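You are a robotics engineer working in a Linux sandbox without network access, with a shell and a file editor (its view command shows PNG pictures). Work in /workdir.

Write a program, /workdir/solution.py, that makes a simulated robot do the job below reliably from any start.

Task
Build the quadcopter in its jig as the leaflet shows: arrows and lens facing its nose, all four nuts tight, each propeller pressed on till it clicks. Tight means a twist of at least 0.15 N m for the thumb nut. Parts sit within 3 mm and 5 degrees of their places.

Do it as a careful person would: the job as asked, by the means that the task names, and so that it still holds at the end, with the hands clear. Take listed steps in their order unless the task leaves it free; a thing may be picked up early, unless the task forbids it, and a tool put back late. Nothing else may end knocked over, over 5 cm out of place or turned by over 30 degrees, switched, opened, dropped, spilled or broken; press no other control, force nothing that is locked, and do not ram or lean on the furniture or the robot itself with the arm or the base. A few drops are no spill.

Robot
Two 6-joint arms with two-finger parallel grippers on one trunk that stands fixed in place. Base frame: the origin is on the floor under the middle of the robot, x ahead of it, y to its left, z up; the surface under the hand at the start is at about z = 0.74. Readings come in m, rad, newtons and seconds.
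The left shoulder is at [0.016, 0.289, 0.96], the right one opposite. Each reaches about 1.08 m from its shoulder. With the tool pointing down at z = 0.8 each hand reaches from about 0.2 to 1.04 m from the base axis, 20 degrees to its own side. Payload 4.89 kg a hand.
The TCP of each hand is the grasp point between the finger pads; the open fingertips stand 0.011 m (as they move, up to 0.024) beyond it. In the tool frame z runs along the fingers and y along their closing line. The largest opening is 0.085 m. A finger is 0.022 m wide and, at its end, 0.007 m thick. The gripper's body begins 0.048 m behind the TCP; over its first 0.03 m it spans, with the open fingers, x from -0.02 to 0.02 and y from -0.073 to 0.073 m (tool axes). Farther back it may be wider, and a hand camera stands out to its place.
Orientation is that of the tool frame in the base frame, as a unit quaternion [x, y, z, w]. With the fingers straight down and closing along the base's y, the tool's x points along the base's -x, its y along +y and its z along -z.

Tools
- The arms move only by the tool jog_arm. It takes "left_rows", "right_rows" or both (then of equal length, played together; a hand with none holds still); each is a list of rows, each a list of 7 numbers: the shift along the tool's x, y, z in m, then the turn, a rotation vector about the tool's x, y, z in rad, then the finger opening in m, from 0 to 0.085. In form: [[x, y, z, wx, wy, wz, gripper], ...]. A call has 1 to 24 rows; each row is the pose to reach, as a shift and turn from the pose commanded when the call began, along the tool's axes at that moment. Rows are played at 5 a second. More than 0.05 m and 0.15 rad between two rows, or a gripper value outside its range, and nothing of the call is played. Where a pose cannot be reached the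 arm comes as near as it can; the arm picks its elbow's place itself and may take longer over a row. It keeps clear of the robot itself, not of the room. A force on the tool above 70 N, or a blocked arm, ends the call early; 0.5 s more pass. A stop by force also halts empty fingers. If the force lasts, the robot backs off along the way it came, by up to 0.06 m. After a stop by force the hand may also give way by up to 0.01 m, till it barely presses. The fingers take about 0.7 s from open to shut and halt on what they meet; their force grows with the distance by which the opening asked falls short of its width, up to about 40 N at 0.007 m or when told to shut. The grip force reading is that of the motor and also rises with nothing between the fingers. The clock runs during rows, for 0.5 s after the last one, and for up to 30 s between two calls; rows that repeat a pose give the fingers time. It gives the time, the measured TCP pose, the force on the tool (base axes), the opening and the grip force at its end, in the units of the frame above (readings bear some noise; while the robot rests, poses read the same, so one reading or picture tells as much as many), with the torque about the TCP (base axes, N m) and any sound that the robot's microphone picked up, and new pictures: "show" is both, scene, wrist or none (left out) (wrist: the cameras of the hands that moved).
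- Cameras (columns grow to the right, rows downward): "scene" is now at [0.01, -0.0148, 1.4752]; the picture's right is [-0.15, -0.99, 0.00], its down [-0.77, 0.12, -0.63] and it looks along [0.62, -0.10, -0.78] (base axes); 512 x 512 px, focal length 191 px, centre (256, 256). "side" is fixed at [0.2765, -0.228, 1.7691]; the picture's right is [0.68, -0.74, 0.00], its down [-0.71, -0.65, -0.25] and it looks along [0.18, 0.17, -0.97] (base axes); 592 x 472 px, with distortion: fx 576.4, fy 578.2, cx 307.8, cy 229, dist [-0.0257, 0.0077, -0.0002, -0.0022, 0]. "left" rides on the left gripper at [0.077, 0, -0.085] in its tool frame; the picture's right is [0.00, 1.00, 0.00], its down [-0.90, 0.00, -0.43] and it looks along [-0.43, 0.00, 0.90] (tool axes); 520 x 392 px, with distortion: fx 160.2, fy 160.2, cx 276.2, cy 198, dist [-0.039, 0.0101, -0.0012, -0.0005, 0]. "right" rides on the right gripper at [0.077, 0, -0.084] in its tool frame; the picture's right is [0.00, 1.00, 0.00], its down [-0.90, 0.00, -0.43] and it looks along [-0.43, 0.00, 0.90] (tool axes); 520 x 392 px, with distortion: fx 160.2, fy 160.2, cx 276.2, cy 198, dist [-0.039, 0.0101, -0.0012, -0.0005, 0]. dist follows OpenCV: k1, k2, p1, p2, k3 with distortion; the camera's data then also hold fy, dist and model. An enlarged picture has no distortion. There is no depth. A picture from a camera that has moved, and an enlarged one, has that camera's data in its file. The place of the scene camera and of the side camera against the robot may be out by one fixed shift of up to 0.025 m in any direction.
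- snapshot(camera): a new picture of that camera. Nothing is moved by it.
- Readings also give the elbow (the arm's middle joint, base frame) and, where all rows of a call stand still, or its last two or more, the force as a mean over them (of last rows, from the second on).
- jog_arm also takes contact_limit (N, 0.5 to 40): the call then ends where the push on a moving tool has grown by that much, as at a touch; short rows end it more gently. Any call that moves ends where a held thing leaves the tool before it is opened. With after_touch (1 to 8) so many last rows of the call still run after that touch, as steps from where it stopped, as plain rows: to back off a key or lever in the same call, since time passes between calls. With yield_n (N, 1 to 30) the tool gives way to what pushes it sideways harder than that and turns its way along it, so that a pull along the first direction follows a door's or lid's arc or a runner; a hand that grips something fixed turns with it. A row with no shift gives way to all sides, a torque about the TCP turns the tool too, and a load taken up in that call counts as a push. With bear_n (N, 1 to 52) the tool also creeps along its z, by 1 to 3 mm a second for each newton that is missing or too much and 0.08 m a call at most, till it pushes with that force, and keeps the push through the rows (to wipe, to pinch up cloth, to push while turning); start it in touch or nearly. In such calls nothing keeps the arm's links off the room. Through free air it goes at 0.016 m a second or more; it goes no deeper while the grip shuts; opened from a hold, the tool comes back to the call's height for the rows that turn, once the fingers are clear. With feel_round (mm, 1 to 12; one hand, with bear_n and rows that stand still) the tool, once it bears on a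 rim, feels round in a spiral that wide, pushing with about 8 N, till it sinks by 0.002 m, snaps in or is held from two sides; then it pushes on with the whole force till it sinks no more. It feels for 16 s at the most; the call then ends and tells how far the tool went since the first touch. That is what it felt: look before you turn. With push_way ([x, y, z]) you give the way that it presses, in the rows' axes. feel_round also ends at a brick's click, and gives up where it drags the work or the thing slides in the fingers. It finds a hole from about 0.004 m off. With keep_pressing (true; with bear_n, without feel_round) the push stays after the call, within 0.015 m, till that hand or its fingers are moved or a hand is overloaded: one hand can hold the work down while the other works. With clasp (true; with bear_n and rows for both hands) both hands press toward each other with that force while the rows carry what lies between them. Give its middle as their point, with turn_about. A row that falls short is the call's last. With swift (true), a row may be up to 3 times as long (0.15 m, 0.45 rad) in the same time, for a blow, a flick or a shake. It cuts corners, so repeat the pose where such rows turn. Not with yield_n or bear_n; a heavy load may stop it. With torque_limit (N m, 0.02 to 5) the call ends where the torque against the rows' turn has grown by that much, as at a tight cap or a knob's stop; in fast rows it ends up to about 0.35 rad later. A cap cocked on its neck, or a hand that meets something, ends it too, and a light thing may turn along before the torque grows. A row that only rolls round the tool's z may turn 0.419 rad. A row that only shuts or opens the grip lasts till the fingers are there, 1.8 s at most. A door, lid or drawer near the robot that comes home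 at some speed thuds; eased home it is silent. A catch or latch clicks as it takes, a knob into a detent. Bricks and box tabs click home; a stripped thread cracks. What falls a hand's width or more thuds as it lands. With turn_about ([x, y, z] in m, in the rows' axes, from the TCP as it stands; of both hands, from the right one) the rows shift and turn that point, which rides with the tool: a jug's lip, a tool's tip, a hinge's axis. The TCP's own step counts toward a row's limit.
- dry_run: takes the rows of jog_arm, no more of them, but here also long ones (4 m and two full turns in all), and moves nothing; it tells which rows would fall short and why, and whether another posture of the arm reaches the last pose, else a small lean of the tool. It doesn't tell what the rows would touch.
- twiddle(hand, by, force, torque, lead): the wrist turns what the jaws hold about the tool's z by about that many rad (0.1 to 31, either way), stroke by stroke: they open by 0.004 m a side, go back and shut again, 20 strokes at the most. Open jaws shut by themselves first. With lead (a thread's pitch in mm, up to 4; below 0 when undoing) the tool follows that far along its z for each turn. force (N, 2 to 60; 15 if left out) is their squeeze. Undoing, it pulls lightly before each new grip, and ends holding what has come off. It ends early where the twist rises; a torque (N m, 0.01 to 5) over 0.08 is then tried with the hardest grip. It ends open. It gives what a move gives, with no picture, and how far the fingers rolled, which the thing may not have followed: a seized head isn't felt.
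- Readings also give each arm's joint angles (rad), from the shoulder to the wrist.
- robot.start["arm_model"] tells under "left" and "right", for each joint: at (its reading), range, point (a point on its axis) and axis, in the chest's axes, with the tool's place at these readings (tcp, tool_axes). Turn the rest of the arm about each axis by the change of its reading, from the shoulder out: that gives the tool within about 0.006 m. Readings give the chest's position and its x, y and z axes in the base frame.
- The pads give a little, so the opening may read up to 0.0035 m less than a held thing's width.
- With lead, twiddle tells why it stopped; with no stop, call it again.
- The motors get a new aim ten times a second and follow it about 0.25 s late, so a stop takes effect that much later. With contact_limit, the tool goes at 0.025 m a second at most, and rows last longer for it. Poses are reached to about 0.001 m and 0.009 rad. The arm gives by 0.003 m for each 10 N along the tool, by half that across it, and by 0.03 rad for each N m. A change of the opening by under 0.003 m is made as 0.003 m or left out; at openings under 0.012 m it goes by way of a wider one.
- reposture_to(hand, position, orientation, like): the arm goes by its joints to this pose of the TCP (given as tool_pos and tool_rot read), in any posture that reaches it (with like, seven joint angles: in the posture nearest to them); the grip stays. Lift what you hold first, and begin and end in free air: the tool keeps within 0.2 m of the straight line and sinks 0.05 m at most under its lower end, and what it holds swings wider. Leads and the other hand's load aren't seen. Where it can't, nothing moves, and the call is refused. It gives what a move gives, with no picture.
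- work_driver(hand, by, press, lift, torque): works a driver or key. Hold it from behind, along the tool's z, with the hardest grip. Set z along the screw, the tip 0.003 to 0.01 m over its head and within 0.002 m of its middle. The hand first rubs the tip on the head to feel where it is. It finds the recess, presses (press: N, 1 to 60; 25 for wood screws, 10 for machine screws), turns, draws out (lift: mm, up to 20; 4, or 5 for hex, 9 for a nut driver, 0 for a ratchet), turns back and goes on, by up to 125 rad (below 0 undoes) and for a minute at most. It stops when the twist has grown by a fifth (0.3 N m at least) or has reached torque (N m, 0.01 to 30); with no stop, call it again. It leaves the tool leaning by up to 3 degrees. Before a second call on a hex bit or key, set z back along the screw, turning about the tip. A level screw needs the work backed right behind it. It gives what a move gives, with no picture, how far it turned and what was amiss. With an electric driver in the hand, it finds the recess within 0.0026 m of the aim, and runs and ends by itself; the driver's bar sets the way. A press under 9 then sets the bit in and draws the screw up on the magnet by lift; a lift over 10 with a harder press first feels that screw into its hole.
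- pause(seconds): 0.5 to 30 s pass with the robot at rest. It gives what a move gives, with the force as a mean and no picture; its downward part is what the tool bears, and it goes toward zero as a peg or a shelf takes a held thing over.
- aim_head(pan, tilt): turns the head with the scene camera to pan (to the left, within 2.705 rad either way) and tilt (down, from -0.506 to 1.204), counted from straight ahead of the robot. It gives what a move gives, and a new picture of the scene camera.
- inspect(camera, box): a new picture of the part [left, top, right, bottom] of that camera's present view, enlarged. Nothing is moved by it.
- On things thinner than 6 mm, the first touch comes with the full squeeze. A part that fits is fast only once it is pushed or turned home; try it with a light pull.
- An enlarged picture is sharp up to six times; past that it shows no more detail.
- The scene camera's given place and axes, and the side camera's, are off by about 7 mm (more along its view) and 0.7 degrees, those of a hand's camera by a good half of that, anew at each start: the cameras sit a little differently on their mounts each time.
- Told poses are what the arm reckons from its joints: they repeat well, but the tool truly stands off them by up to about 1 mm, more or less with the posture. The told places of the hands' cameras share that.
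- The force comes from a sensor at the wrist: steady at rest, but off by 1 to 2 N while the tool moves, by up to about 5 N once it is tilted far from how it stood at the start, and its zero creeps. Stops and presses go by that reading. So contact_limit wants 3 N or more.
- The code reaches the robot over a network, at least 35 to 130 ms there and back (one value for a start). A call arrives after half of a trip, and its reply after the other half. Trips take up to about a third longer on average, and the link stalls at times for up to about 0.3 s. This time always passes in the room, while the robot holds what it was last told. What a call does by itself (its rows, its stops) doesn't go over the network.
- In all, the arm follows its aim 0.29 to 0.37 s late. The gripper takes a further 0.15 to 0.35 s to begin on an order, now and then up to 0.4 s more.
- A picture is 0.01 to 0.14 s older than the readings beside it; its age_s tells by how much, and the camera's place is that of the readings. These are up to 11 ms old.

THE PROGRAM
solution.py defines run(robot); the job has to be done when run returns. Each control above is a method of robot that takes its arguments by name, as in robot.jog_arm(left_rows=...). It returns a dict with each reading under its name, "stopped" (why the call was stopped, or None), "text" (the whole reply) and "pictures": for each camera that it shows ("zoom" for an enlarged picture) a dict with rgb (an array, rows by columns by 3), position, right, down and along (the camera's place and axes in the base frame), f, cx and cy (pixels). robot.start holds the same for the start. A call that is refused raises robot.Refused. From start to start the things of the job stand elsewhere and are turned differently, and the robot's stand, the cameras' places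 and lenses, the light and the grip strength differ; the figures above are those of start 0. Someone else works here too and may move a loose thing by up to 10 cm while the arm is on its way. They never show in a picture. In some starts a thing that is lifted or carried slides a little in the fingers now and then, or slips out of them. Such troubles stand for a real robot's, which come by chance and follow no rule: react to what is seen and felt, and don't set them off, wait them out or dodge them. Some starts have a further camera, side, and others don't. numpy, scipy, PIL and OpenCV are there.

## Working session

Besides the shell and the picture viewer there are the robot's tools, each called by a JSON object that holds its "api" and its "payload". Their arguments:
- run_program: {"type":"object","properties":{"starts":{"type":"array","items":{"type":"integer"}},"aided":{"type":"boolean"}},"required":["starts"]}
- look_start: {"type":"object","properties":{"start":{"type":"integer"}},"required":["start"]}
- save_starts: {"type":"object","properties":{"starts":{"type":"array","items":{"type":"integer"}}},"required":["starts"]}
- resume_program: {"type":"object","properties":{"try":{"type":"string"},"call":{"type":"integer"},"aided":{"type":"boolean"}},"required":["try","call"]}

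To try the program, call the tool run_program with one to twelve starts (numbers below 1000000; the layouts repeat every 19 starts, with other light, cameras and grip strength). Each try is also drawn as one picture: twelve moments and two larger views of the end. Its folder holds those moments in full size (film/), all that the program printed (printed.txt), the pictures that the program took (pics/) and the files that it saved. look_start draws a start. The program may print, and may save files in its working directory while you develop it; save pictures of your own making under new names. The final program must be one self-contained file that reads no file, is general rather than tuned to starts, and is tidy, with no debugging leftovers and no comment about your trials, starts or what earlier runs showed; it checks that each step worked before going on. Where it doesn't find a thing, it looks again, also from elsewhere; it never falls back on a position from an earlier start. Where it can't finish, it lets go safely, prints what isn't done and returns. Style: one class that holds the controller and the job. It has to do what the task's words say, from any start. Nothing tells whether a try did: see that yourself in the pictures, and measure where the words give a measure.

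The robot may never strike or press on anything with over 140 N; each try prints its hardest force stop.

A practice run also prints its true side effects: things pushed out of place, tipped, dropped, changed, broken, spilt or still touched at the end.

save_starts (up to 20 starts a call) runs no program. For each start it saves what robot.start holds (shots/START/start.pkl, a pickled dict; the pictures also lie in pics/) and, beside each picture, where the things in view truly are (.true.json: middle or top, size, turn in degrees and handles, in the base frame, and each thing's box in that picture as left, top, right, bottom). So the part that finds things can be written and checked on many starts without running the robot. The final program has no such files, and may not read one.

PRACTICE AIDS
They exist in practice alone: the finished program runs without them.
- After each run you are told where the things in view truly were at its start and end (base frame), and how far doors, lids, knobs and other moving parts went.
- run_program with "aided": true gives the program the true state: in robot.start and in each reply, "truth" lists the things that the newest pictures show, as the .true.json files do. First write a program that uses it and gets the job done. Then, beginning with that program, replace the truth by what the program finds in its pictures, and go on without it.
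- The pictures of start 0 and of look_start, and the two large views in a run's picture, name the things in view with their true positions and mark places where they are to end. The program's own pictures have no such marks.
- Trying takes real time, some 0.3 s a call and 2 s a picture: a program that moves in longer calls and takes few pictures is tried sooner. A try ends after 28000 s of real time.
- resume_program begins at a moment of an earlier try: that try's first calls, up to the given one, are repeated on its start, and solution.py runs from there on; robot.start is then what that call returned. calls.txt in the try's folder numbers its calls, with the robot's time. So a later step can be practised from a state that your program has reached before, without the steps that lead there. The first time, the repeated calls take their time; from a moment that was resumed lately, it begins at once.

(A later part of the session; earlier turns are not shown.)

```bash
cd /workdir && cat src/d_bench.py
```

```text
# ---------------------------------------------------------------- the hand and the bench

REACH = 23.7    # mm from the TCP to the fingertips, at the openings used here
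MAX_TILT = np.radians(56)


@cache
def hand_model(opening):
    """The gripper with its camera and wrist, in the tool frame, at an opening in whole mm."""
    tip, half = np.interp(opening, [0, 25, 40, 60, 85], [REACH, REACH, 22.3, 18.8, 11]), opening / 2
    solids = []
    for side in (1, -1):
        solids += [Solid(oblong(22, 7, 0, side * (half + 3.5)), tip - 38, tip, "grey"),
                   Solid(oblong(15, 7, 0, side * (half + 10.5)), tip - 41, tip - 6, "grey"),
                   Solid(oblong(32, 34, 0, side * (half + 18)), -48, tip - 39, "grey")]
    return Model(solids, 3)


def palm_points():
    palm = Model([Solid(oblong(44, 154), -90, -46, "grey"), Solid(oblong(50, 60, -34), -130, -75, "grey"),
                  Solid(oblong(84, 60, 61), -130, -77, "grey"), Solid(circle(46, sides=12), -290, -92, "grey")], 10)
    return np.concatenate([palm.points, palm.scatter(250)[0]])


PALM = palm_points()


def hull(opening):
    return np.concatenate([hand_model(round(opening / MM)).points, PALM]).astype(np.float32)


def pad_model(opening):
    """The finger pads as they look in a picture."""
    return Model([Solid(oblong(22, 6.6, 0, side * (opening / MM / 2 + 3.35)), -13.7, 20.3, "grey") for side in (1, -1)])


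class Bench:
    """A map of the bench round the jig in cells of 1 mm: the mat, the leaflet and whatever else was seen."""

    SHAPE = np.array([950, 1300])

    def __init__(self, frame):
        self.origin = frame.p[:2] - [0.4, 0.65]
        self.mat_level = frame.p[2] - MAT_BELOW_FRAME
        self.table_level = self.mat_level - MAT_THICKNESS
        self.seen = np.zeros(self.SHAPE, bool)
        self.colours = np.full(self.SHAPE, KNOWN, np.uint8)
        self.mat = np.ones(self.SHAPE, bool)
        self.leaflet = np.zeros(self.SHAPE, np.float32)

    def cells(self, points):
        return np.clip((np.asarray(points)[..., :2] - self.origin) / MM, 0, self.SHAPE - 1).astype(np.int32)

    def level(self, points):
        i, j = np.moveaxis(self.cells(points), -1, 0)
        return np.where(self.mat[i, j], self.mat_level, self.table_level)

    def record(self, view):
        """Notes what a picture from above shows, except where the hand hides the bench."""
        span = self.cells(view.on_level(np.array([(0, 0), (0, 1), (1, 0), (1, 1)]) * view.size, self.table_level))
        window = tuple(slice(a, b + 1) for a, b in zip(span.min(0), span.max(0)))
        ground = np.stack(np.mgrid[window], -1) * MM + self.origin
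        pixels = view.pixels(np.dstack([ground, np.where(self.mat[window], self.mat_level, self.table_level)]))
        u, v = np.moveaxis(np.clip(np.round(pixels), 0, view.size - 1).astype(int), -1, 0)
        fresh = view.inside(pixels) & ~view.behind_hand[v, u]
        self.colours[window][fresh] = view.colours[v, u][fresh]
        self.seen[window] |= fresh

    def outline_mat(self):
        blue = cv2.morphologyEx((self.colours == MAT).astype(np.uint8), cv2.MORPH_OPEN, disc(3))
        contours, _ = cv2.findContours(blue, cv2.RETR_EXTERNAL, cv2.CHAIN_APPROX_SIMPLE)
        middle, size, angle = cv2.minAreaRect(max(contours, key=cv2.contourArea))
        corners = cv2.boxPoints((middle, (size[0] + 5, size[1] + 5), angle))
        self.mat = cv2.fillConvexPoly(np.zeros(self.SHAPE, np.uint8), np.round(corners).astype(np.int32), 1) > 0

    def outline_leaflet(self):
        """Large pale things behind the mat are taken as walls that lean back from their foot."""
        pale = np.isin(self.colours, (GREY, WHITE)) & ~np.maximum.accumulate(self.mat[::-1].any(1))[::-1, None]
        _, labels, stats, _ = cv2.connectedComponentsWithStats(cv2.morphologyEx(pale.astype(np.uint8), cv2.MORPH_OPEN, disc(3)))
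        large = np.flatnonzero(stats[1:, cv2.CC_STAT_AREA] > 600) + 1
        depth = np.cumsum(np.maximum.accumulate(np.isin(labels, large), 0), 0)
        self.leaflet = np.where(depth > 0, self.table_level + np.minimum(0.01 + 3.5 * MM * depth, 0.23), 0).astype(np.float32)

    def draw(self, things):
        """The heights of known things, given as (model, pose)."""
        tops = np.zeros(self.SHAPE, np.float32)
        for corners in sorted((pose(s.corners) for model, pose in things for s in model.solids), key=lambda c: c[:, 2].max()):
            cv2.fillConvexPoly(tops, cv2.convexHull(self.cells(corners)[:, ::-1].copy()), float(corners[:, 2].max()))
        return tops


class Obstacles:
    """The bench with given things on it, as heights that the hand has to stay above."""

    MARGINS, COSTS = (1, 2, 5, 12), np.array([100, 5, 1.5, 0.4, 8])

    def __init__(self, bench, things):
        self.bench = bench
        ground = np.where(bench.mat, bench.mat_level, bench.table_level).astype(np.float32)
        solid = np.maximum.reduce([ground, bench.leaflet, bench.draw(things)])
        strange = cv2.morphologyEx((~np.isin(bench.colours, (MAT, WOOD, KNOWN))).astype(np.uint8), cv2.MORPH_OPEN,
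                                   np.ones((4, 4), np.uint8))
        guessed = np.where(bench.seen, strange * (ground + np.where(bench.mat, 0.018, 0.04)), ground + 0.08)
        self.maps = np.stack([cv2.dilate(solid, disc(margin)) for margin in self.MARGINS]
                             + [cv2.dilate(guessed.astype(np.float32), disc(2))], -1)
        self.maps[..., 2:4] += np.where(self.maps[..., 2:4] > bench.mat_level + 0.02, np.float32([0.002, 0.008]), 0)

    def cost(self, poses, points):
        """For each pose of a body of points, how near it comes to things: 100 or more is a collision."""
        costs = []
        for first in range(0, len(poses), 300):
            R = np.array([pose.R for pose in poses[first:first + 300]], np.float32)
            p = np.array([pose.p for pose in poses[first:first + 300]], np.float32)
            world = points @ R.transpose(0, 2, 1) + p[:, None]
            cells = self.bench.cells(world)
            touch = self.maps[cells[..., 0], cells[..., 1]] > world[..., 2:] - 0.4 * MM
            costs.append(touch.any(1) @ self.COSTS)
        return np.concatenate(costs) if costs else np.zeros(0)

    def free_sites(self, radius, near, reserved):
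        """Roomy places on the mat for a part of that radius, best first, none on the reserved things."""
        bench = self.bench
        free = bench.mat & (self.maps[..., [0, 4]].max(-1) < bench.mat_level + 0.002) & (bench.draw(reserved) == 0)
        room = cv2.distanceTransform(free.astype(np.uint8), cv2.DIST_L2, 5)[::4, ::4] * MM - radius
        places = np.stack(np.mgrid[:bench.SHAPE[0]:4, :bench.SHAPE[1]:4], -1) * MM + bench.origin
        merit = np.where(room > 0.004, np.minimum(room, 0.032) - 0.04 * np.linalg.norm(places - near[:2], axis=-1), -np.inf)
        sites = []
        while len(sites) < 8 and np.isfinite(merit.max()):
            best = np.unravel_index(np.argmax(merit), merit.shape)
            sites.append((places[best], 150 * (0.032 - merit[best])))
            merit[np.linalg.norm(places - places[best], axis=-1) < 0.03] = -np.inf
        return sites


# ---------------------------------------------------------------- grasps

@dataclass
class Plan:
    cost: float
    grip: Grip
    opening: float
    grasp: Pose         # of the tool, from the part
    pick: Pose          # of the tool
    target: Pose        # of the part
    fits: bool          # whether the part goes to its seat, or to a better place on the mat


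def split_turn(R):
    """A tool's orientation as its heading about the vertical and its tilt away from straight down."""
    tilt = swing(-Z, R[:, 2])
    return Pose(R=turn(-tilt) @ R @ DOWN).yaw, tilt


class Planner:
    """Chooses where one hand takes a part and where it puts it."""

    def __init__(self, obstacles, shoulder, side):
        self.obstacles, self.shoulder, self.side = obstacles, shoulder, side

    def bearing(self, point):
        """The hand's heading at that point when its last joint is in the middle of its range."""
        dx, dy = point[:2] - self.shoulder[:2]
        return np.arctan2(dy, dx) + self.side * np.arcsin(min(1, 0.134 / np.hypot(dx, dy)))

    def heading(self, tool):
        """The tool's heading, counted so that the last joint need not pass its end between two of them."""
        return self.bearing(tool.p) + wrap(split_turn(tool.R)[0] - self.bearing(tool.p))

    def cost(self, tools, opening):
        """Nearness to things, and awkwardness for the wrist, of each of these tool poses."""
        costs = self.obstacles.cost(tools, hull(opening))
        for k in np.flatnonzero(costs < 100):
            tool = tools[k]
            bearing, tilt = self.bearing(tool.p), angle_between(tool.R[:, 2], -Z)
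            roll = abs(self.heading(tool) - bearing)
            toward = -tool.R[:, 2] @ upright(yaw=bearing).R[:, 0]
            costs[k] += 0.15 * roll ** 2 + 2 * tilt ** 2 + 100 * (roll > 2.95 - 0.3 * tilt or tilt > MAX_TILT or toward < -0.72)
        return costs

    def openings(self, grip):
        return [((grip.width + 9) * MM, 0.0), ((grip.width + 5) * MM, 2.0)]

    def to_seat(self, part, target):
        """Ways to take the part straight to its seat."""
        kind, plans = part.kind, []
        grip = kind.grips[0]
        for rank, tip in enumerate(kind.tips):
            grasps = [pointing_down((np.array(tip) + Z * REACH) * MM, yaw) for yaw in around(kind.headings)]
            targets = [target @ upright(yaw=yaw) for yaw in around(kind.symmetry or kind.headings)]
            picks = [part.pose @ grasp for grasp in grasps]
            for opening, tightness in self.openings(grip):
                for grasp, pick, pick_cost in zip(grasps, picks, self.cost(picks, opening)):
                    if pick_cost >= 100:
                        continue
                    places = [target @ grasp for target in targets]
                    costs = self.cost(places, opening) + [0.1 * abs(self.heading(p) - self.heading(pick)) for p in places]
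                    if costs.min() < 100:
                        plans.append(Plan(pick_cost + tightness + 0.5 * rank + min(costs.min(), 3), grip, opening, grasp,
                                          pick, targets[np.argmin(costs)], True))
        return plans

    def turning_grasps(self, part):
        """Tilted grasps, each with a side that the part can be set down to have up, and a cost."""
        kind, spins = part.kind, [0.0]
        if not kind.symmetry:
            up = part.pose.R[2]
            spins = around(24)[:12] if abs(up[2]) > 0.99 else [np.arctan2(up[1], up[0])]
        offsets = np.array([(u, 0, v) for u in range(-12, 13, 2) for v in np.arange(-4, 18.0)]) * MM
        for spin, grip in itertools.product(spins, kind.grips):
            spun = upright(yaw=spin)
            pose, patch = part.pose @ spun, grip.patch
            if abs(pose.R[2] @ grip.axis) > 0.75:
                continue
            down = unit(-pose.R[2] + (pose.R[2] @ grip.axis) * grip.axis)
            for pitch, closing in itertools.product(np.radians(np.arange(-55, 56, 5)), (grip.axis, -grip.axis)):
                along = turn(grip.axis * pitch) @ down
                R = np.stack([np.cross(closing, along), closing, along], 1)
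                tips = patch.mean(0) + offsets @ R.T
                on_pad = (patch - tips[:, None]) @ R
                cover = np.mean((np.abs(on_pad[..., 0]) < 0.0105) & (on_pad[..., 2] < -0.0005), 1)
                ends = tips[:, None] + np.outer([-0.011, 0.011], R[:, 0])
                lowest = (kind.model.corners @ pose.R[2]).min()
                usable = (cover > 0.4) & (ends[..., 2].min(1) > grip.floor * MM) & ((ends @ pose.R[2]).min(1) > lowest + 1.5 * MM)
                for up, turns_left in kind.rests:
                    if abs(up @ grip.axis) > 0.1 or angle_between(along, -up) > MAX_TILT:
                        continue
                    good = usable & ((ends @ up).min(1) > (kind.model.corners @ up).min() + 1.5 * MM)
                    merit = np.where(good, np.minimum(cover, 0.8) - 2 * np.linalg.norm(offsets, axis=1), -np.inf)
                    for k in {np.argmax(merit), np.argmax(merit + 100 * tips @ pose.R[2])} if good.any() else ():
                        grasp = spun @ Pose(tips[k], R).backed(REACH * MM)
                        cost = 20 * turns_left + 4 * (1 - cover[k]) + 2 * angle_between(along, -up) ** 2
                        yield cost, grip, grasp, spun.R @ up

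    def set_down(self, kind, grasp, opening, up, sites, heading):
        """The cost and the part's pose for the best way to set it down with that side up."""
        resting = Pose(R=turn(swing(up, Z)))
        corners = resting(kind.model.corners)
        resting.p = -np.r_[resting(kind.model.centre)[:2], corners[:, 2].min()]
        level = self.obstacles.bench.mat_level
        options = [(upright([*site, level], yaw) @ resting, cost) for site, cost in sites for yaw in around(16)]
        tools = [target @ grasp for target, _ in options]
        costs = self.cost(tools, opening) + [cost + 0.2 * abs(self.heading(tool) - heading)
                                             for tool, (_, cost) in zip(tools, options)]
        return costs.min(), options[np.argmin(costs)][0]

    def to_mat(self, part, sites):
        """Ways to move the part to a free place on the mat, as near to upright as one move gets it."""
        options, picks = list(self.turning_grasps(part)), []
        for grip in part.kind.grips:
            own = [option for option in options if option[1] is grip]
            for opening, tightness in self.openings(grip):
                costs = self.cost([part.pose @ grasp for _, _, grasp, _ in own], opening)
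                picks += [(cost + extra + tightness, grip, opening, grasp, up)
                          for (cost, _, grasp, up), extra in zip(own, costs) if extra < 100]
        plans = []
        for cost, grip, opening, grasp, up in sorted(picks, key=lambda pick: pick[0]):
            if len(plans) >= 12 or not sites:
                break
            pick = part.pose @ grasp
            extra, target = self.set_down(part.kind, grasp, opening, up, sites, self.heading(pick))
            if extra < 100:
                plans.append(Plan(cost + extra + 4, grip, opening, grasp, pick, target, False))
        return plans
```

```bash
cd /workdir && cat dev/proto.py && cat dev/proto2.py && cat dev/lib.py && cat dev/ds.py && cat dev/cal9.py && cat dev/t_loc.py
```

```text
import pickle
MOUNT={'right':Pose(np.array([2.14,3.63,-0.17])*MM,turn(np.array([0.03,0.6,-1.97])*MM)),'left':Pose(np.array([-1.86,1.0,1.04])*MM,turn(np.array([-1.3,1.59,6.7])*MM))}
JIG={'right':upright([.50967,-.11974,.76806],-0.003),'left':upright([.51014,-.11957,.76683])}
def tipreach(w): return float(np.interp(w,[0,.013,.02,.03,.04,.06,.085],[.0232,.0238,.0237,.0232,.022,.0186,.0106]))
class P:
    def __init__(s,robot):
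        s.robot=robot;s.st=dict(robot.start);s.log=[]
        s.aim={h:s.tool(h) for h in('left','right')}
        s.open={h:min(.085,s.st[h+'_gripper_width']) for h in('left','right')}
    def tool(s,h): return Pose(s.st[h+'_tool_pos'],Rotation.from_quat(s.st[h+'_tool_rot']).as_matrix())
    def call(s,name,**k):
        r=getattr(s.robot,name)(**k);s.st.update(r);s.last=r
        extra=[l for l in r['text'].split('\n') if not l.startswith(('left','right','time','chest','head'))]
        if name!='inspect' and extra: print('   #',' | '.join(extra)[:400])
        return r
    def go(s,h,goal=None,opening=None,step=.04,hold=0,**k):
        if opening is not None: s.open[h]=opening
        goal=goal or s.aim[h]
        while True:
            a=s.aim[h];d=a.R.T@(goal.p-a.p);w=rotvec(a.R.T@goal.R)
            n=int(max(1,np.ceil(np.linalg.norm(d)/step),np.ceil(np.linalg.norm(w)/.14)));m=min(n,24-hold)
            rows=[[*map(float,d*i/n),*map(float,w*i/n),s.open[h]] for i in range(1,m+1)]
            r=s.call('jog_arm',**{h+'_rows':rows+[rows[-1]]*hold},**k)
            s.aim[h]=a@Pose(d*m/n,turn(w*m/n))
            if r['stopped']:
                u=unit(goal.p-a.p);s.aim[h]=Pose(a.p+u*((s.tool(h).p-a.p)@u),s.aim[h].R);return r
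            if m==n: return r
    def settle(s,h,goal):
        s.go(h,goal,hold=1)
        for i in range(3):
            t=s.tool(h);e=goal.p-t.p;w=rotvec(goal.R@t.R.T)
            d=np.where(abs(e)>.00058,np.round(e/MM)*MM,0);dw=np.where(abs(w)>.0055,w,0)
            if not d.any() and not dw.any(): break
            s.go(h,s.aim[h].nudged(np.r_[d,dw]))
        t=s.tool(h);s.bias=s.aim[h].p-goal.p
        return (goal.p-t.p)*1e3
    def look(s,h,Pt,half,tag=''):
        c=s.tool(h)@Pose([.077,0,-.085],np.array([[0,1,0],[-.9026,0,-.4306],[-.4306,0,.9026]]).T)
        l=c.inv()(Pt);u=160.2*l[:2]/l[2]+[276.2,198];k=max(33,half*160.2/l[2])
        box=[max(0,u[0]-k*1.3),max(0,u[1]-k),min(520,u[0]+k*1.3),min(392,u[1]+k)]
        z=s.call('inspect',camera=h,box=[int(b) for b in box])['pictures']['zoom']
        s.log.append(dict(tag=tag,pic=z,hand=h,pos=s.tool(h).p,rot=s.tool(h).R,width=s.st[h+'_gripper_width']))
        return View(z,MOUNT[h])
    def say(s,h,tag):
        r=s.st;print(tag,'p',r[h+'_tool_pos'],'F',r[h+'_force'],'T',r[h+'_torque'],'w',r[h+'_gripper_width'],r[h+'_gripper_force'])
    def over(s,h,goal,z=.87):
        a=s.aim[h]
        if a.p[2]<z: s.go(h,Pose([*a.p[:2],z],a.R))
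        ya=Pose(R=a.R@DOWN).yaw;yb=Pose(R=goal.R@DOWN).yaw
        if abs(ya-yb)>3: s.go(h,pointing_down([*((a.p+goal.p)/2)[:2],z],(ya+yb)/2))
        s.go(h,Pose([*goal.p[:2],max(z,goal.p[2])],goal.R))
    def fetch(s,h,model,pose,grip,width,half,tag,measure=True,opening=None):
        """grip: tool pose in the part's frame"""
        g=pose@grip
        s.over(h,g,.87);s.go(h,g.shifted(Z*.04),opening=opening or width+.012,hold=2)
        v=s.look(h,pose(model.corners.mean(0)),half,tag)
        if measure:
            p2,sup=fit_pose(model,pose,[v],(3,2,1,.5,.3),(pose,firmness([.003,.003,.0003],[.002,.002,.02])))
            print(tag,'fit',np.round((p2.p-pose.p)*1e3,2),round(sup,2));pose=p2
        g=pose@grip
        s.go(h,g.shifted(Z*.003));s.settle(h,g)
        s.go(h,opening=max(0,width-.008),hold=1);s.say(h,tag+' gripped')
        held=s.tool(h).inv()@pose
        held.p[1]=0
        s.go(h,s.aim[h].shifted(Z*.03),step=.01)
        return held
    def inhand(s,h,model,held,half,tag):
        t=s.tool(h);pose=t@held
        v=s.look(h,pose(model.corners.mean(0)),half,tag)
        w=s.st[h+'_gripper_width']*1e3;tip=tipreach(w*MM)*1e3
        v.blockers=[(Model([Solid(oblong(23,20,0,sg*(w/2+9.5)),-50,tip+.5,'') for sg in(1,-1)],50),t)]
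        p2,sup=fit_pose(model,pose,[v],(1.5,1,.5,.3,.2),(pose,firmness([.001,.001,.001],[.02,.05,.02],t.R)))
        h2=t.inv()@p2
        print(tag,'inhand',np.round(h2.p*1e3,2),'d',np.round((h2.p-held.p)*1e3,2),np.round(np.degrees(rotvec(h2.R@held.R.T)),2),round(sup,2))
        return h2
    def put(s,h,model,held,target,entry,half,tag,width,release=True,limit=8):
        g=target@held.inv()
        s.over(h,g.shifted(Z*(entry+.02)),.87)
        s.go(h,g.shifted(Z*(entry+.004)),hold=2)
        h2=s.inhand(h,model,held,half,tag)
        held=Pose(h2.p,held.R)
        g=target@held.inv()
        print(' err',np.round(s.settle(h,g.shifted(Z*(entry+.003))),2))
        r=s.go(h,s.aim[h].shifted(-Z*(entry+.005)),step=.004,contact_limit=limit)
        s.say(h,tag+' down, above seat %.1f'%((s.tool(h).p[2]-g.p[2])*1e3))
        if release:
            s.go(h,opening=width+.008,hold=1);s.go(h,s.aim[h].shifted(Z*.04),step=.015,hold=1)
            s.look(h,target(model.corners.mean(0)),half,tag+' after')
        return g
def G(x,z,yaw=0): return pointing_down([x*MM,0,z*MM+.0237],yaw)
def run(robot):
    s=P(robot)
    try: job(s)
    finally: pickle.dump(s.log,open('log.pkl','wb'))
def job(s):
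    s.go('right',pointing_down([.45,-.5,1.0]))
    m=arm_model()
    for i,(sx,sy) in enumerate(CORNERS):
        pose=upright([.402+.052*i,.18,.762],-np.pi/2)
        held=s.fetch('left',m,pose,G(33,-2),.016,.05,'arm%d'%i)
        s.put('left',m,held,JIG['left']@upright([.027*sx,.027*sy,0],np.arctan2(sy,sx)),.0433,.045,'arm%d'%i,.016)
    s.over('left',pointing_down([.45,.35,.95]),.9)
    for tag,m,pose,z,w in(('esc',board_model(41,22,15,'g'),upright([.4064,-.2614,.755],np.radians(16.5)),0,.022),('fc',board_model(38,20,17,'b'),upright([.6337,-.19,.7546],np.radians(128)),.0087,.02)):
        held=s.fetch('right',m,pose,G(0,9.7,0 if tag=='esc' else -np.pi/2),w,.028,tag)
        s.put('right',m,held,JIG['right']@upright([0,0,z]),.023-z,.028,tag,w)
    m=camera_model()
    held=s.fetch('right',m,upright([.69165,-.39094,.7405],np.radians(141.7)),G(0,12,np.pi),.024,.02,'cam')
    s.put('right',m,held,JIG['right']@upright([.055,0,0]),.008,.02,'cam',.024)
    s.over('right',pointing_down([.45,-.5,.95]),.9)
    m=sleeve_model()
    for i,p in enumerate([[.4943,-.0397,.7538],[.683,.072,.74],[.685,.001,.74],[.694,.16,.74]]):
        sx,sy=CORNERS[i];a=np.arctan2(sy,sx) if sx>0 else np.arctan2(-sy,-sx)
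        held=s.fetch('left',m,upright(p),G(0,14),.013,.02,'sl%d'%i)
        s.put('left',m,held,JIG['left']@upright([.027*sx,.027*sy,.006],a),.0373,.02,'sl%d'%i,.013)
    s.over('left',pointing_down([.45,.35,.95]),.9)
    m=plate_model()
    held=s.fetch('right',m,upright([.6045,-.3997,.7628]),G(0,4),.018,.045,'top')
    s.put('right',m,held,JIG['right']@upright([0,0,.031]),.0123,.045,'top',.018)
    s.look('right',JIG['right'].p,.08,'all')
def job(s):
    h='right';m=nut_model()
    for i,(p,c) in enumerate([([.556,-.24,.7545],(1,-1)),([.55,-.323,.7545],(-1,-1))]):
        pose=upright(p)
        s.over(h,pose@G(0,5),.88);s.go(h,hold=1)
        v=s.look(h,pose.p,.03,'n')
        rgb=v.rgb.astype(float);k=(rgb[...,1]>rgb[...,2]*1.25);ys,xs=np.nonzero(k)
        q=v.on_level(np.array([np.median(xs),np.median(ys)]),.766);pose=upright([q[0],q[1],.7545]);print(q)
        held=s.fetch(h,m,pose,G(0,4.5),.0195,.02,'nut%d'%i)
        g=s.put(h,m,held,JIG[h]@upright([.027*c[0],.027*c[1],.040]),.0033,.02,'nut%d'%i,.0195,release=False,limit=5)
        for k in range(5):
            r=s.call('twiddle',hand=h,by=31 if i else 15,force=20,torque=0.22,lead=0.8)
            s.say(h,'tw z %.1f t %.0f'%((s.tool(h).p[2]-g.p[2])*1e3+40,r['time_s']));print(s.st['right_tool_rot'],r['stopped'])
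            s.look(h,g.p-Z*.025,.025,'tw')
            if r['stopped'] or 'twist' in r['text']: break
        s.aim[h]=s.tool(h);s.open[h]=.03
        s.go(h,s.aim[h].shifted(Z*.04),hold=1)
        s.look(h,g.p-Z*.03,.025,'nut after')
    for i,(x,c,col) in enumerate([(.392,(1,-1),'o'),(.432,(-1,-1),'g')]):
        m=hub_model(col)
        held=s.fetch(h,m,upright([x-.0004,-.3755,.7628],-np.pi/2*0+np.pi/2),G(0,2,np.pi),.015,.03,'prop%d'%i)
        a=np.arctan2(c[1],c[0])
        if i==0: a+=np.pi
        g=s.put(h,m,held,JIG[h]@upright([.0919*c[0],.0919*c[1],.0256],a),.0075,.03,'prop%d'%i,.015,release=False,limit=6)
        for lim in (10,20,30):
            r=s.go(h,s.aim[h].shifted(-Z*.012),step=.002,contact_limit=lim)
            s.say(h,'press z %.1f'%((s.tool(h).p[2]-g.p[2])*1e3))
            if 'click' in r['text']: break
        s.go(h,Pose(s.tool(h).p,s.aim[h].R));s.say(h,'relaxed z %.1f'%((s.tool(h).p[2]-g.p[2])*1e3))
        s.go(h,opening=.026,hold=1);s.go(h,s.aim[h].shifted(Z*.04),hold=1)
        s.look(h,g.p-Z*.02,.04,'prop after')
    s.over(h,pointing_down([.5,-.12,.93]));s.go(h,opening=.085,hold=3)
    s.look('right',JIG['right'].p,.14,'all')
import sys,time,glob;sys.path.insert(0,'/workdir/dev')
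import pickle,numpy as np,cv2
from util import save,montage
for _f in sorted(glob.glob('/workdir/src/*.py')): exec(compile(open(_f).read(),_f,'exec'))
np.set_printoptions(linewidth=200,precision=2,suppress=True)
import ds
PAL=np.array([(90,140,170),(200,170,120),(128,128,128),(255,0,0),(255,128,0),(255,255,0),(128,255,0),(0,120,40),(0,0,255),(255,255,255),(0,0,0),(255,0,255)],np.uint8)
def dsload(s):
    D=ds.load(s,globals());D['cast']={}
    for h in('left','right'):
        e=[e for e in D['log'] if e['tag']=='jig' and e['hand']==h][0]
        D['cast'][h]=np.median(chroma(e['pic']['rgb']).reshape(-1,2),0)-MAT_CHROMA
    D['view']=lambda e:View(e['pic'],D['mount'][e['hand']],D['cast'][e['hand']])
    return D
def overlay(v,items,gam=.8,flip=True):
    im=(255*(v.rgb/255.)**gam).astype(np.uint8).copy()
    for model,pose in items:
        idx=model.visible(pose.inv()(v.camera.p))
        for p in np.clip(v.pixels(pose(model.points[idx])),-999,999): cv2.circle(im,(int(round(p[0]*16)),int(round(p[1]*16))),14,(255,0,255),-1,cv2.LINE_AA,4)
    return im[::-1,::-1].copy() if flip else im
def small(im,k): return cv2.resize(im,None,fx=k,fy=k,interpolation=cv2.INTER_AREA)
import pickle,numpy as np
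STARTS=(20,22,23,25,26,27,30,31,32,34,36,37)
_C=pickle.load(open('/workdir/dev/cal9.pkl','rb'))
def load(s,G):
    """adds mount / jig to the dataset"""
    Pose=G['Pose'];D=pickle.load(open(f'/workdir/runs/009_start{s}/data.pkl','rb'));D['mount']={};D['jig']={}
    for h in('left','right'):
        mp,mR,jp,jR=_C[s,h];e=[e for e in D['log'] if e['tag']=='jig' and e['hand']==h][0]
        R=np.stack([e['pic'][k] for k in('right','down','along')],1)
        D['mount'][h]=Pose(mp+R.T@np.array([0,0,.7675-jp[2]]),mR);D['jig'][h]=Pose([jp[0],jp[1],.7675],jR)
    return D
import sys;sys.path.insert(0,'/workdir/dev')
from util import *
import time
exec(open('/workdir/old/a_geom.py').read());exec(open('/workdir/old/b_models.py').read())
np.set_printoptions(linewidth=200,precision=2,suppress=True)
def fit_mount(sights,mount,pose,spreads):
    """sights: (view, model, fixed pose or None)"""
    for spread in np.array(spreads)*MM:
        terms=[]
        for view,model,fixed in sights:
            view.camera=view.told@mount
            s=EdgeSearch(view,model,fixed or pose,2.5*spread)
            if not s.count: continue
            Jc=-s.pose_jacobian(view.camera.p)
            terms.append((s,np.c_[s.pose_jacobian(pose.p)*(fixed is None),Jc[:,:3]@view.told.R,Jc[:,3:]@view.told.R]))
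        stiff=1/np.array([.01]*3+[.002,.002,.05]+[.004]*3+[.008]*3)**2
        away=np.r_[0,0,0,np.cross(Z,pose.R[:,2]),mount.p,rotvec(mount.R)]
        step=np.zeros(12)
        for _ in range(4):
            A,b=np.diag(stiff),-stiff*away;sup=[];ss=0;sw=0
            for s,J in terms:
                o,w=s.match(J@step,spread);A+=J.T@(J*w[:,None])/4;b+=J.T@(o*w)/4;sup.append(w.mean());ss+=(w*((o-J@step)/s.scale)**2).sum();sw+=w.sum()
            step=np.linalg.solve(A,b)
        pose,mount=pose.nudged(step[:6]),mount.nudged(step[6:])
    return mount,pose,np.array(sup),np.sqrt(ss/sw)*1e3
if __name__=='__main__':
  fm=frame_model();out={}
  for s in (20,22,23,25,26,27,30,31,32,34,36,37):
    D=pickle.load(open(f'/workdir/runs/009_start{s}/data.pkl','rb'))
    for h in('right','left'):
        V=[View(e['pic']) for e in D['log'] if e['tag']=='jig' and e['hand']==h]
        t=time.time()
        p0,sup0=fit_pose(fm,upright(D['J']),V[:1],(6,4,3,2,1,.5),(upright(D['J']),firmness([.01,.01,.003],[.002,.002,.05])))
        m,p,sup,rms=fit_mount([(v,fm,None) for v in V],Pose(),p0,(6,5,4,3,2,1.5,1,.6,.4,.3,.2))
        print(s,h[0],m.p*1e3,rotvec(m.R)*1e3,(p.p-D['J'])*1e3,np.degrees(rotvec(p.R)),sup,'%.2f %.1fs'%(rms,time.time()-t))
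        out[s,h]=(m.p,m.R,p.p,p.R)
  pickle.dump(out,open('/workdir/dev/cal9.pkl','wb'))
from lib import *
K={'motor arm':ARM,'spacer sleeve':SLEEVE,'speed controller':ESC,'flight controller':CONTROLLER,'flight camera':CAMERA,'top plate':PLATE,'thumb nut':NUT,'push-on propeller':ORANGE_PROPELLER}
from multiprocessing import Pool
def det(p):
    best=max(e[0] for e in p.found)
    oth=[e[0] for e in p.found if (angle_between(e[3].R[:,2],p.pose.R[:,2])>.6 and not(p.kind is SLEEVE and angle_between(e[3].R[:,2],p.pose.R[:,2])>2.5)) or (p.kind.symmetry==1 and np.linalg.norm(p.pose.step_to(e[3])[3:])>.6)]
    return p.colour,p.support,[best,max(oth+[0])]
def one(s):
    cv2.setNumThreads(1)
    D=dsload(s);L=D['log'];out=[];rng=np.random.default_rng(s)
    for a,b in zip(L,L[1:]):
        if not a['tag'].startswith('A '): continue
        t=a['truth'];k=K[t['name']];A,B=D['view'](a),D['view'](b);c=np.array(t['centre'])
        J=D['J'];on=abs(c[0]-J[0]+.01)<.15 and abs(c[1]-J[1])<.34
        t0=time.time();pa=locate(k,[A],c+np.r_[rng.normal(0,.002,2),0],.754 if on else .74);t1=time.time()
        p=locate(k,[A,B],pa.middle);t2=time.time()
        tilt=lambda q:np.degrees(angle_between(q.pose.R[:,2],Z))
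        dy=np.degrees(wrap((p.pose.yaw-np.radians(t['yaw']+(0 if k in(ARM,ORANGE_PROPELLER) else 90)))*k.symmetry))/max(1,k.symmetry) if t['tilt']<45 else 0
        tt=min(t['tilt'],180-t['tilt']) if k is SLEEVE else t['tilt']
        out.append(dict(s=s,k=k.name,tt=tt,ta=tilt(pa),tb=tilt(p),d=(p.middle-c)*1e3,dy=dy,qa=det(pa),q=det(p),t=(t1-t0,t2-t1),im=np.hstack([small(overlay(v,[(k.model,p.pose)]),.45) for v in(A,B)])))
    return out
R=sum(Pool(2).map(one,ds.STARTS),[])
bad=[]
for k in K.values():
    r=[x for x in R if x['k']==k.name];d=np.array([x['d'] for x in r])
    print(k.name,len(r),'d',np.median(d,0),d.std(0),'colour',np.percentile([x['q'][0] for x in r],[0,50]),'sup',np.percentile([x['q'][1] for x in r],[0,50]),'A',np.percentile([x['qa'][0] for x in r],[0,50]),np.percentile([x['qa'][1] for x in r],[0,50]),'t',np.mean([x['t'] for x in r],0))
    for x in r:
        if abs(x['tt']-x['tb'])>3 or abs(x['dy'])>3 or np.abs(x['d']-np.median(d,0)).max()>2.5 or (len(x['q'][2])>1 and x['q'][2][0]-x['q'][2][1]<.07):
            print('    ',x['s'],'tilt',x['tt'],'%.0f %.0f'%(x['ta'],x['tb']),x['d'],'dy %.1f'%x['dy'],np.array(x['q'][:2]),np.array(x['q'][2]));bad.append(x)
save('/workdir/view/m.png',montage([x['im'] for x in bad[:24]],4,[f"{x['s']} {x['k']}" for x in bad[:24]]))
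```

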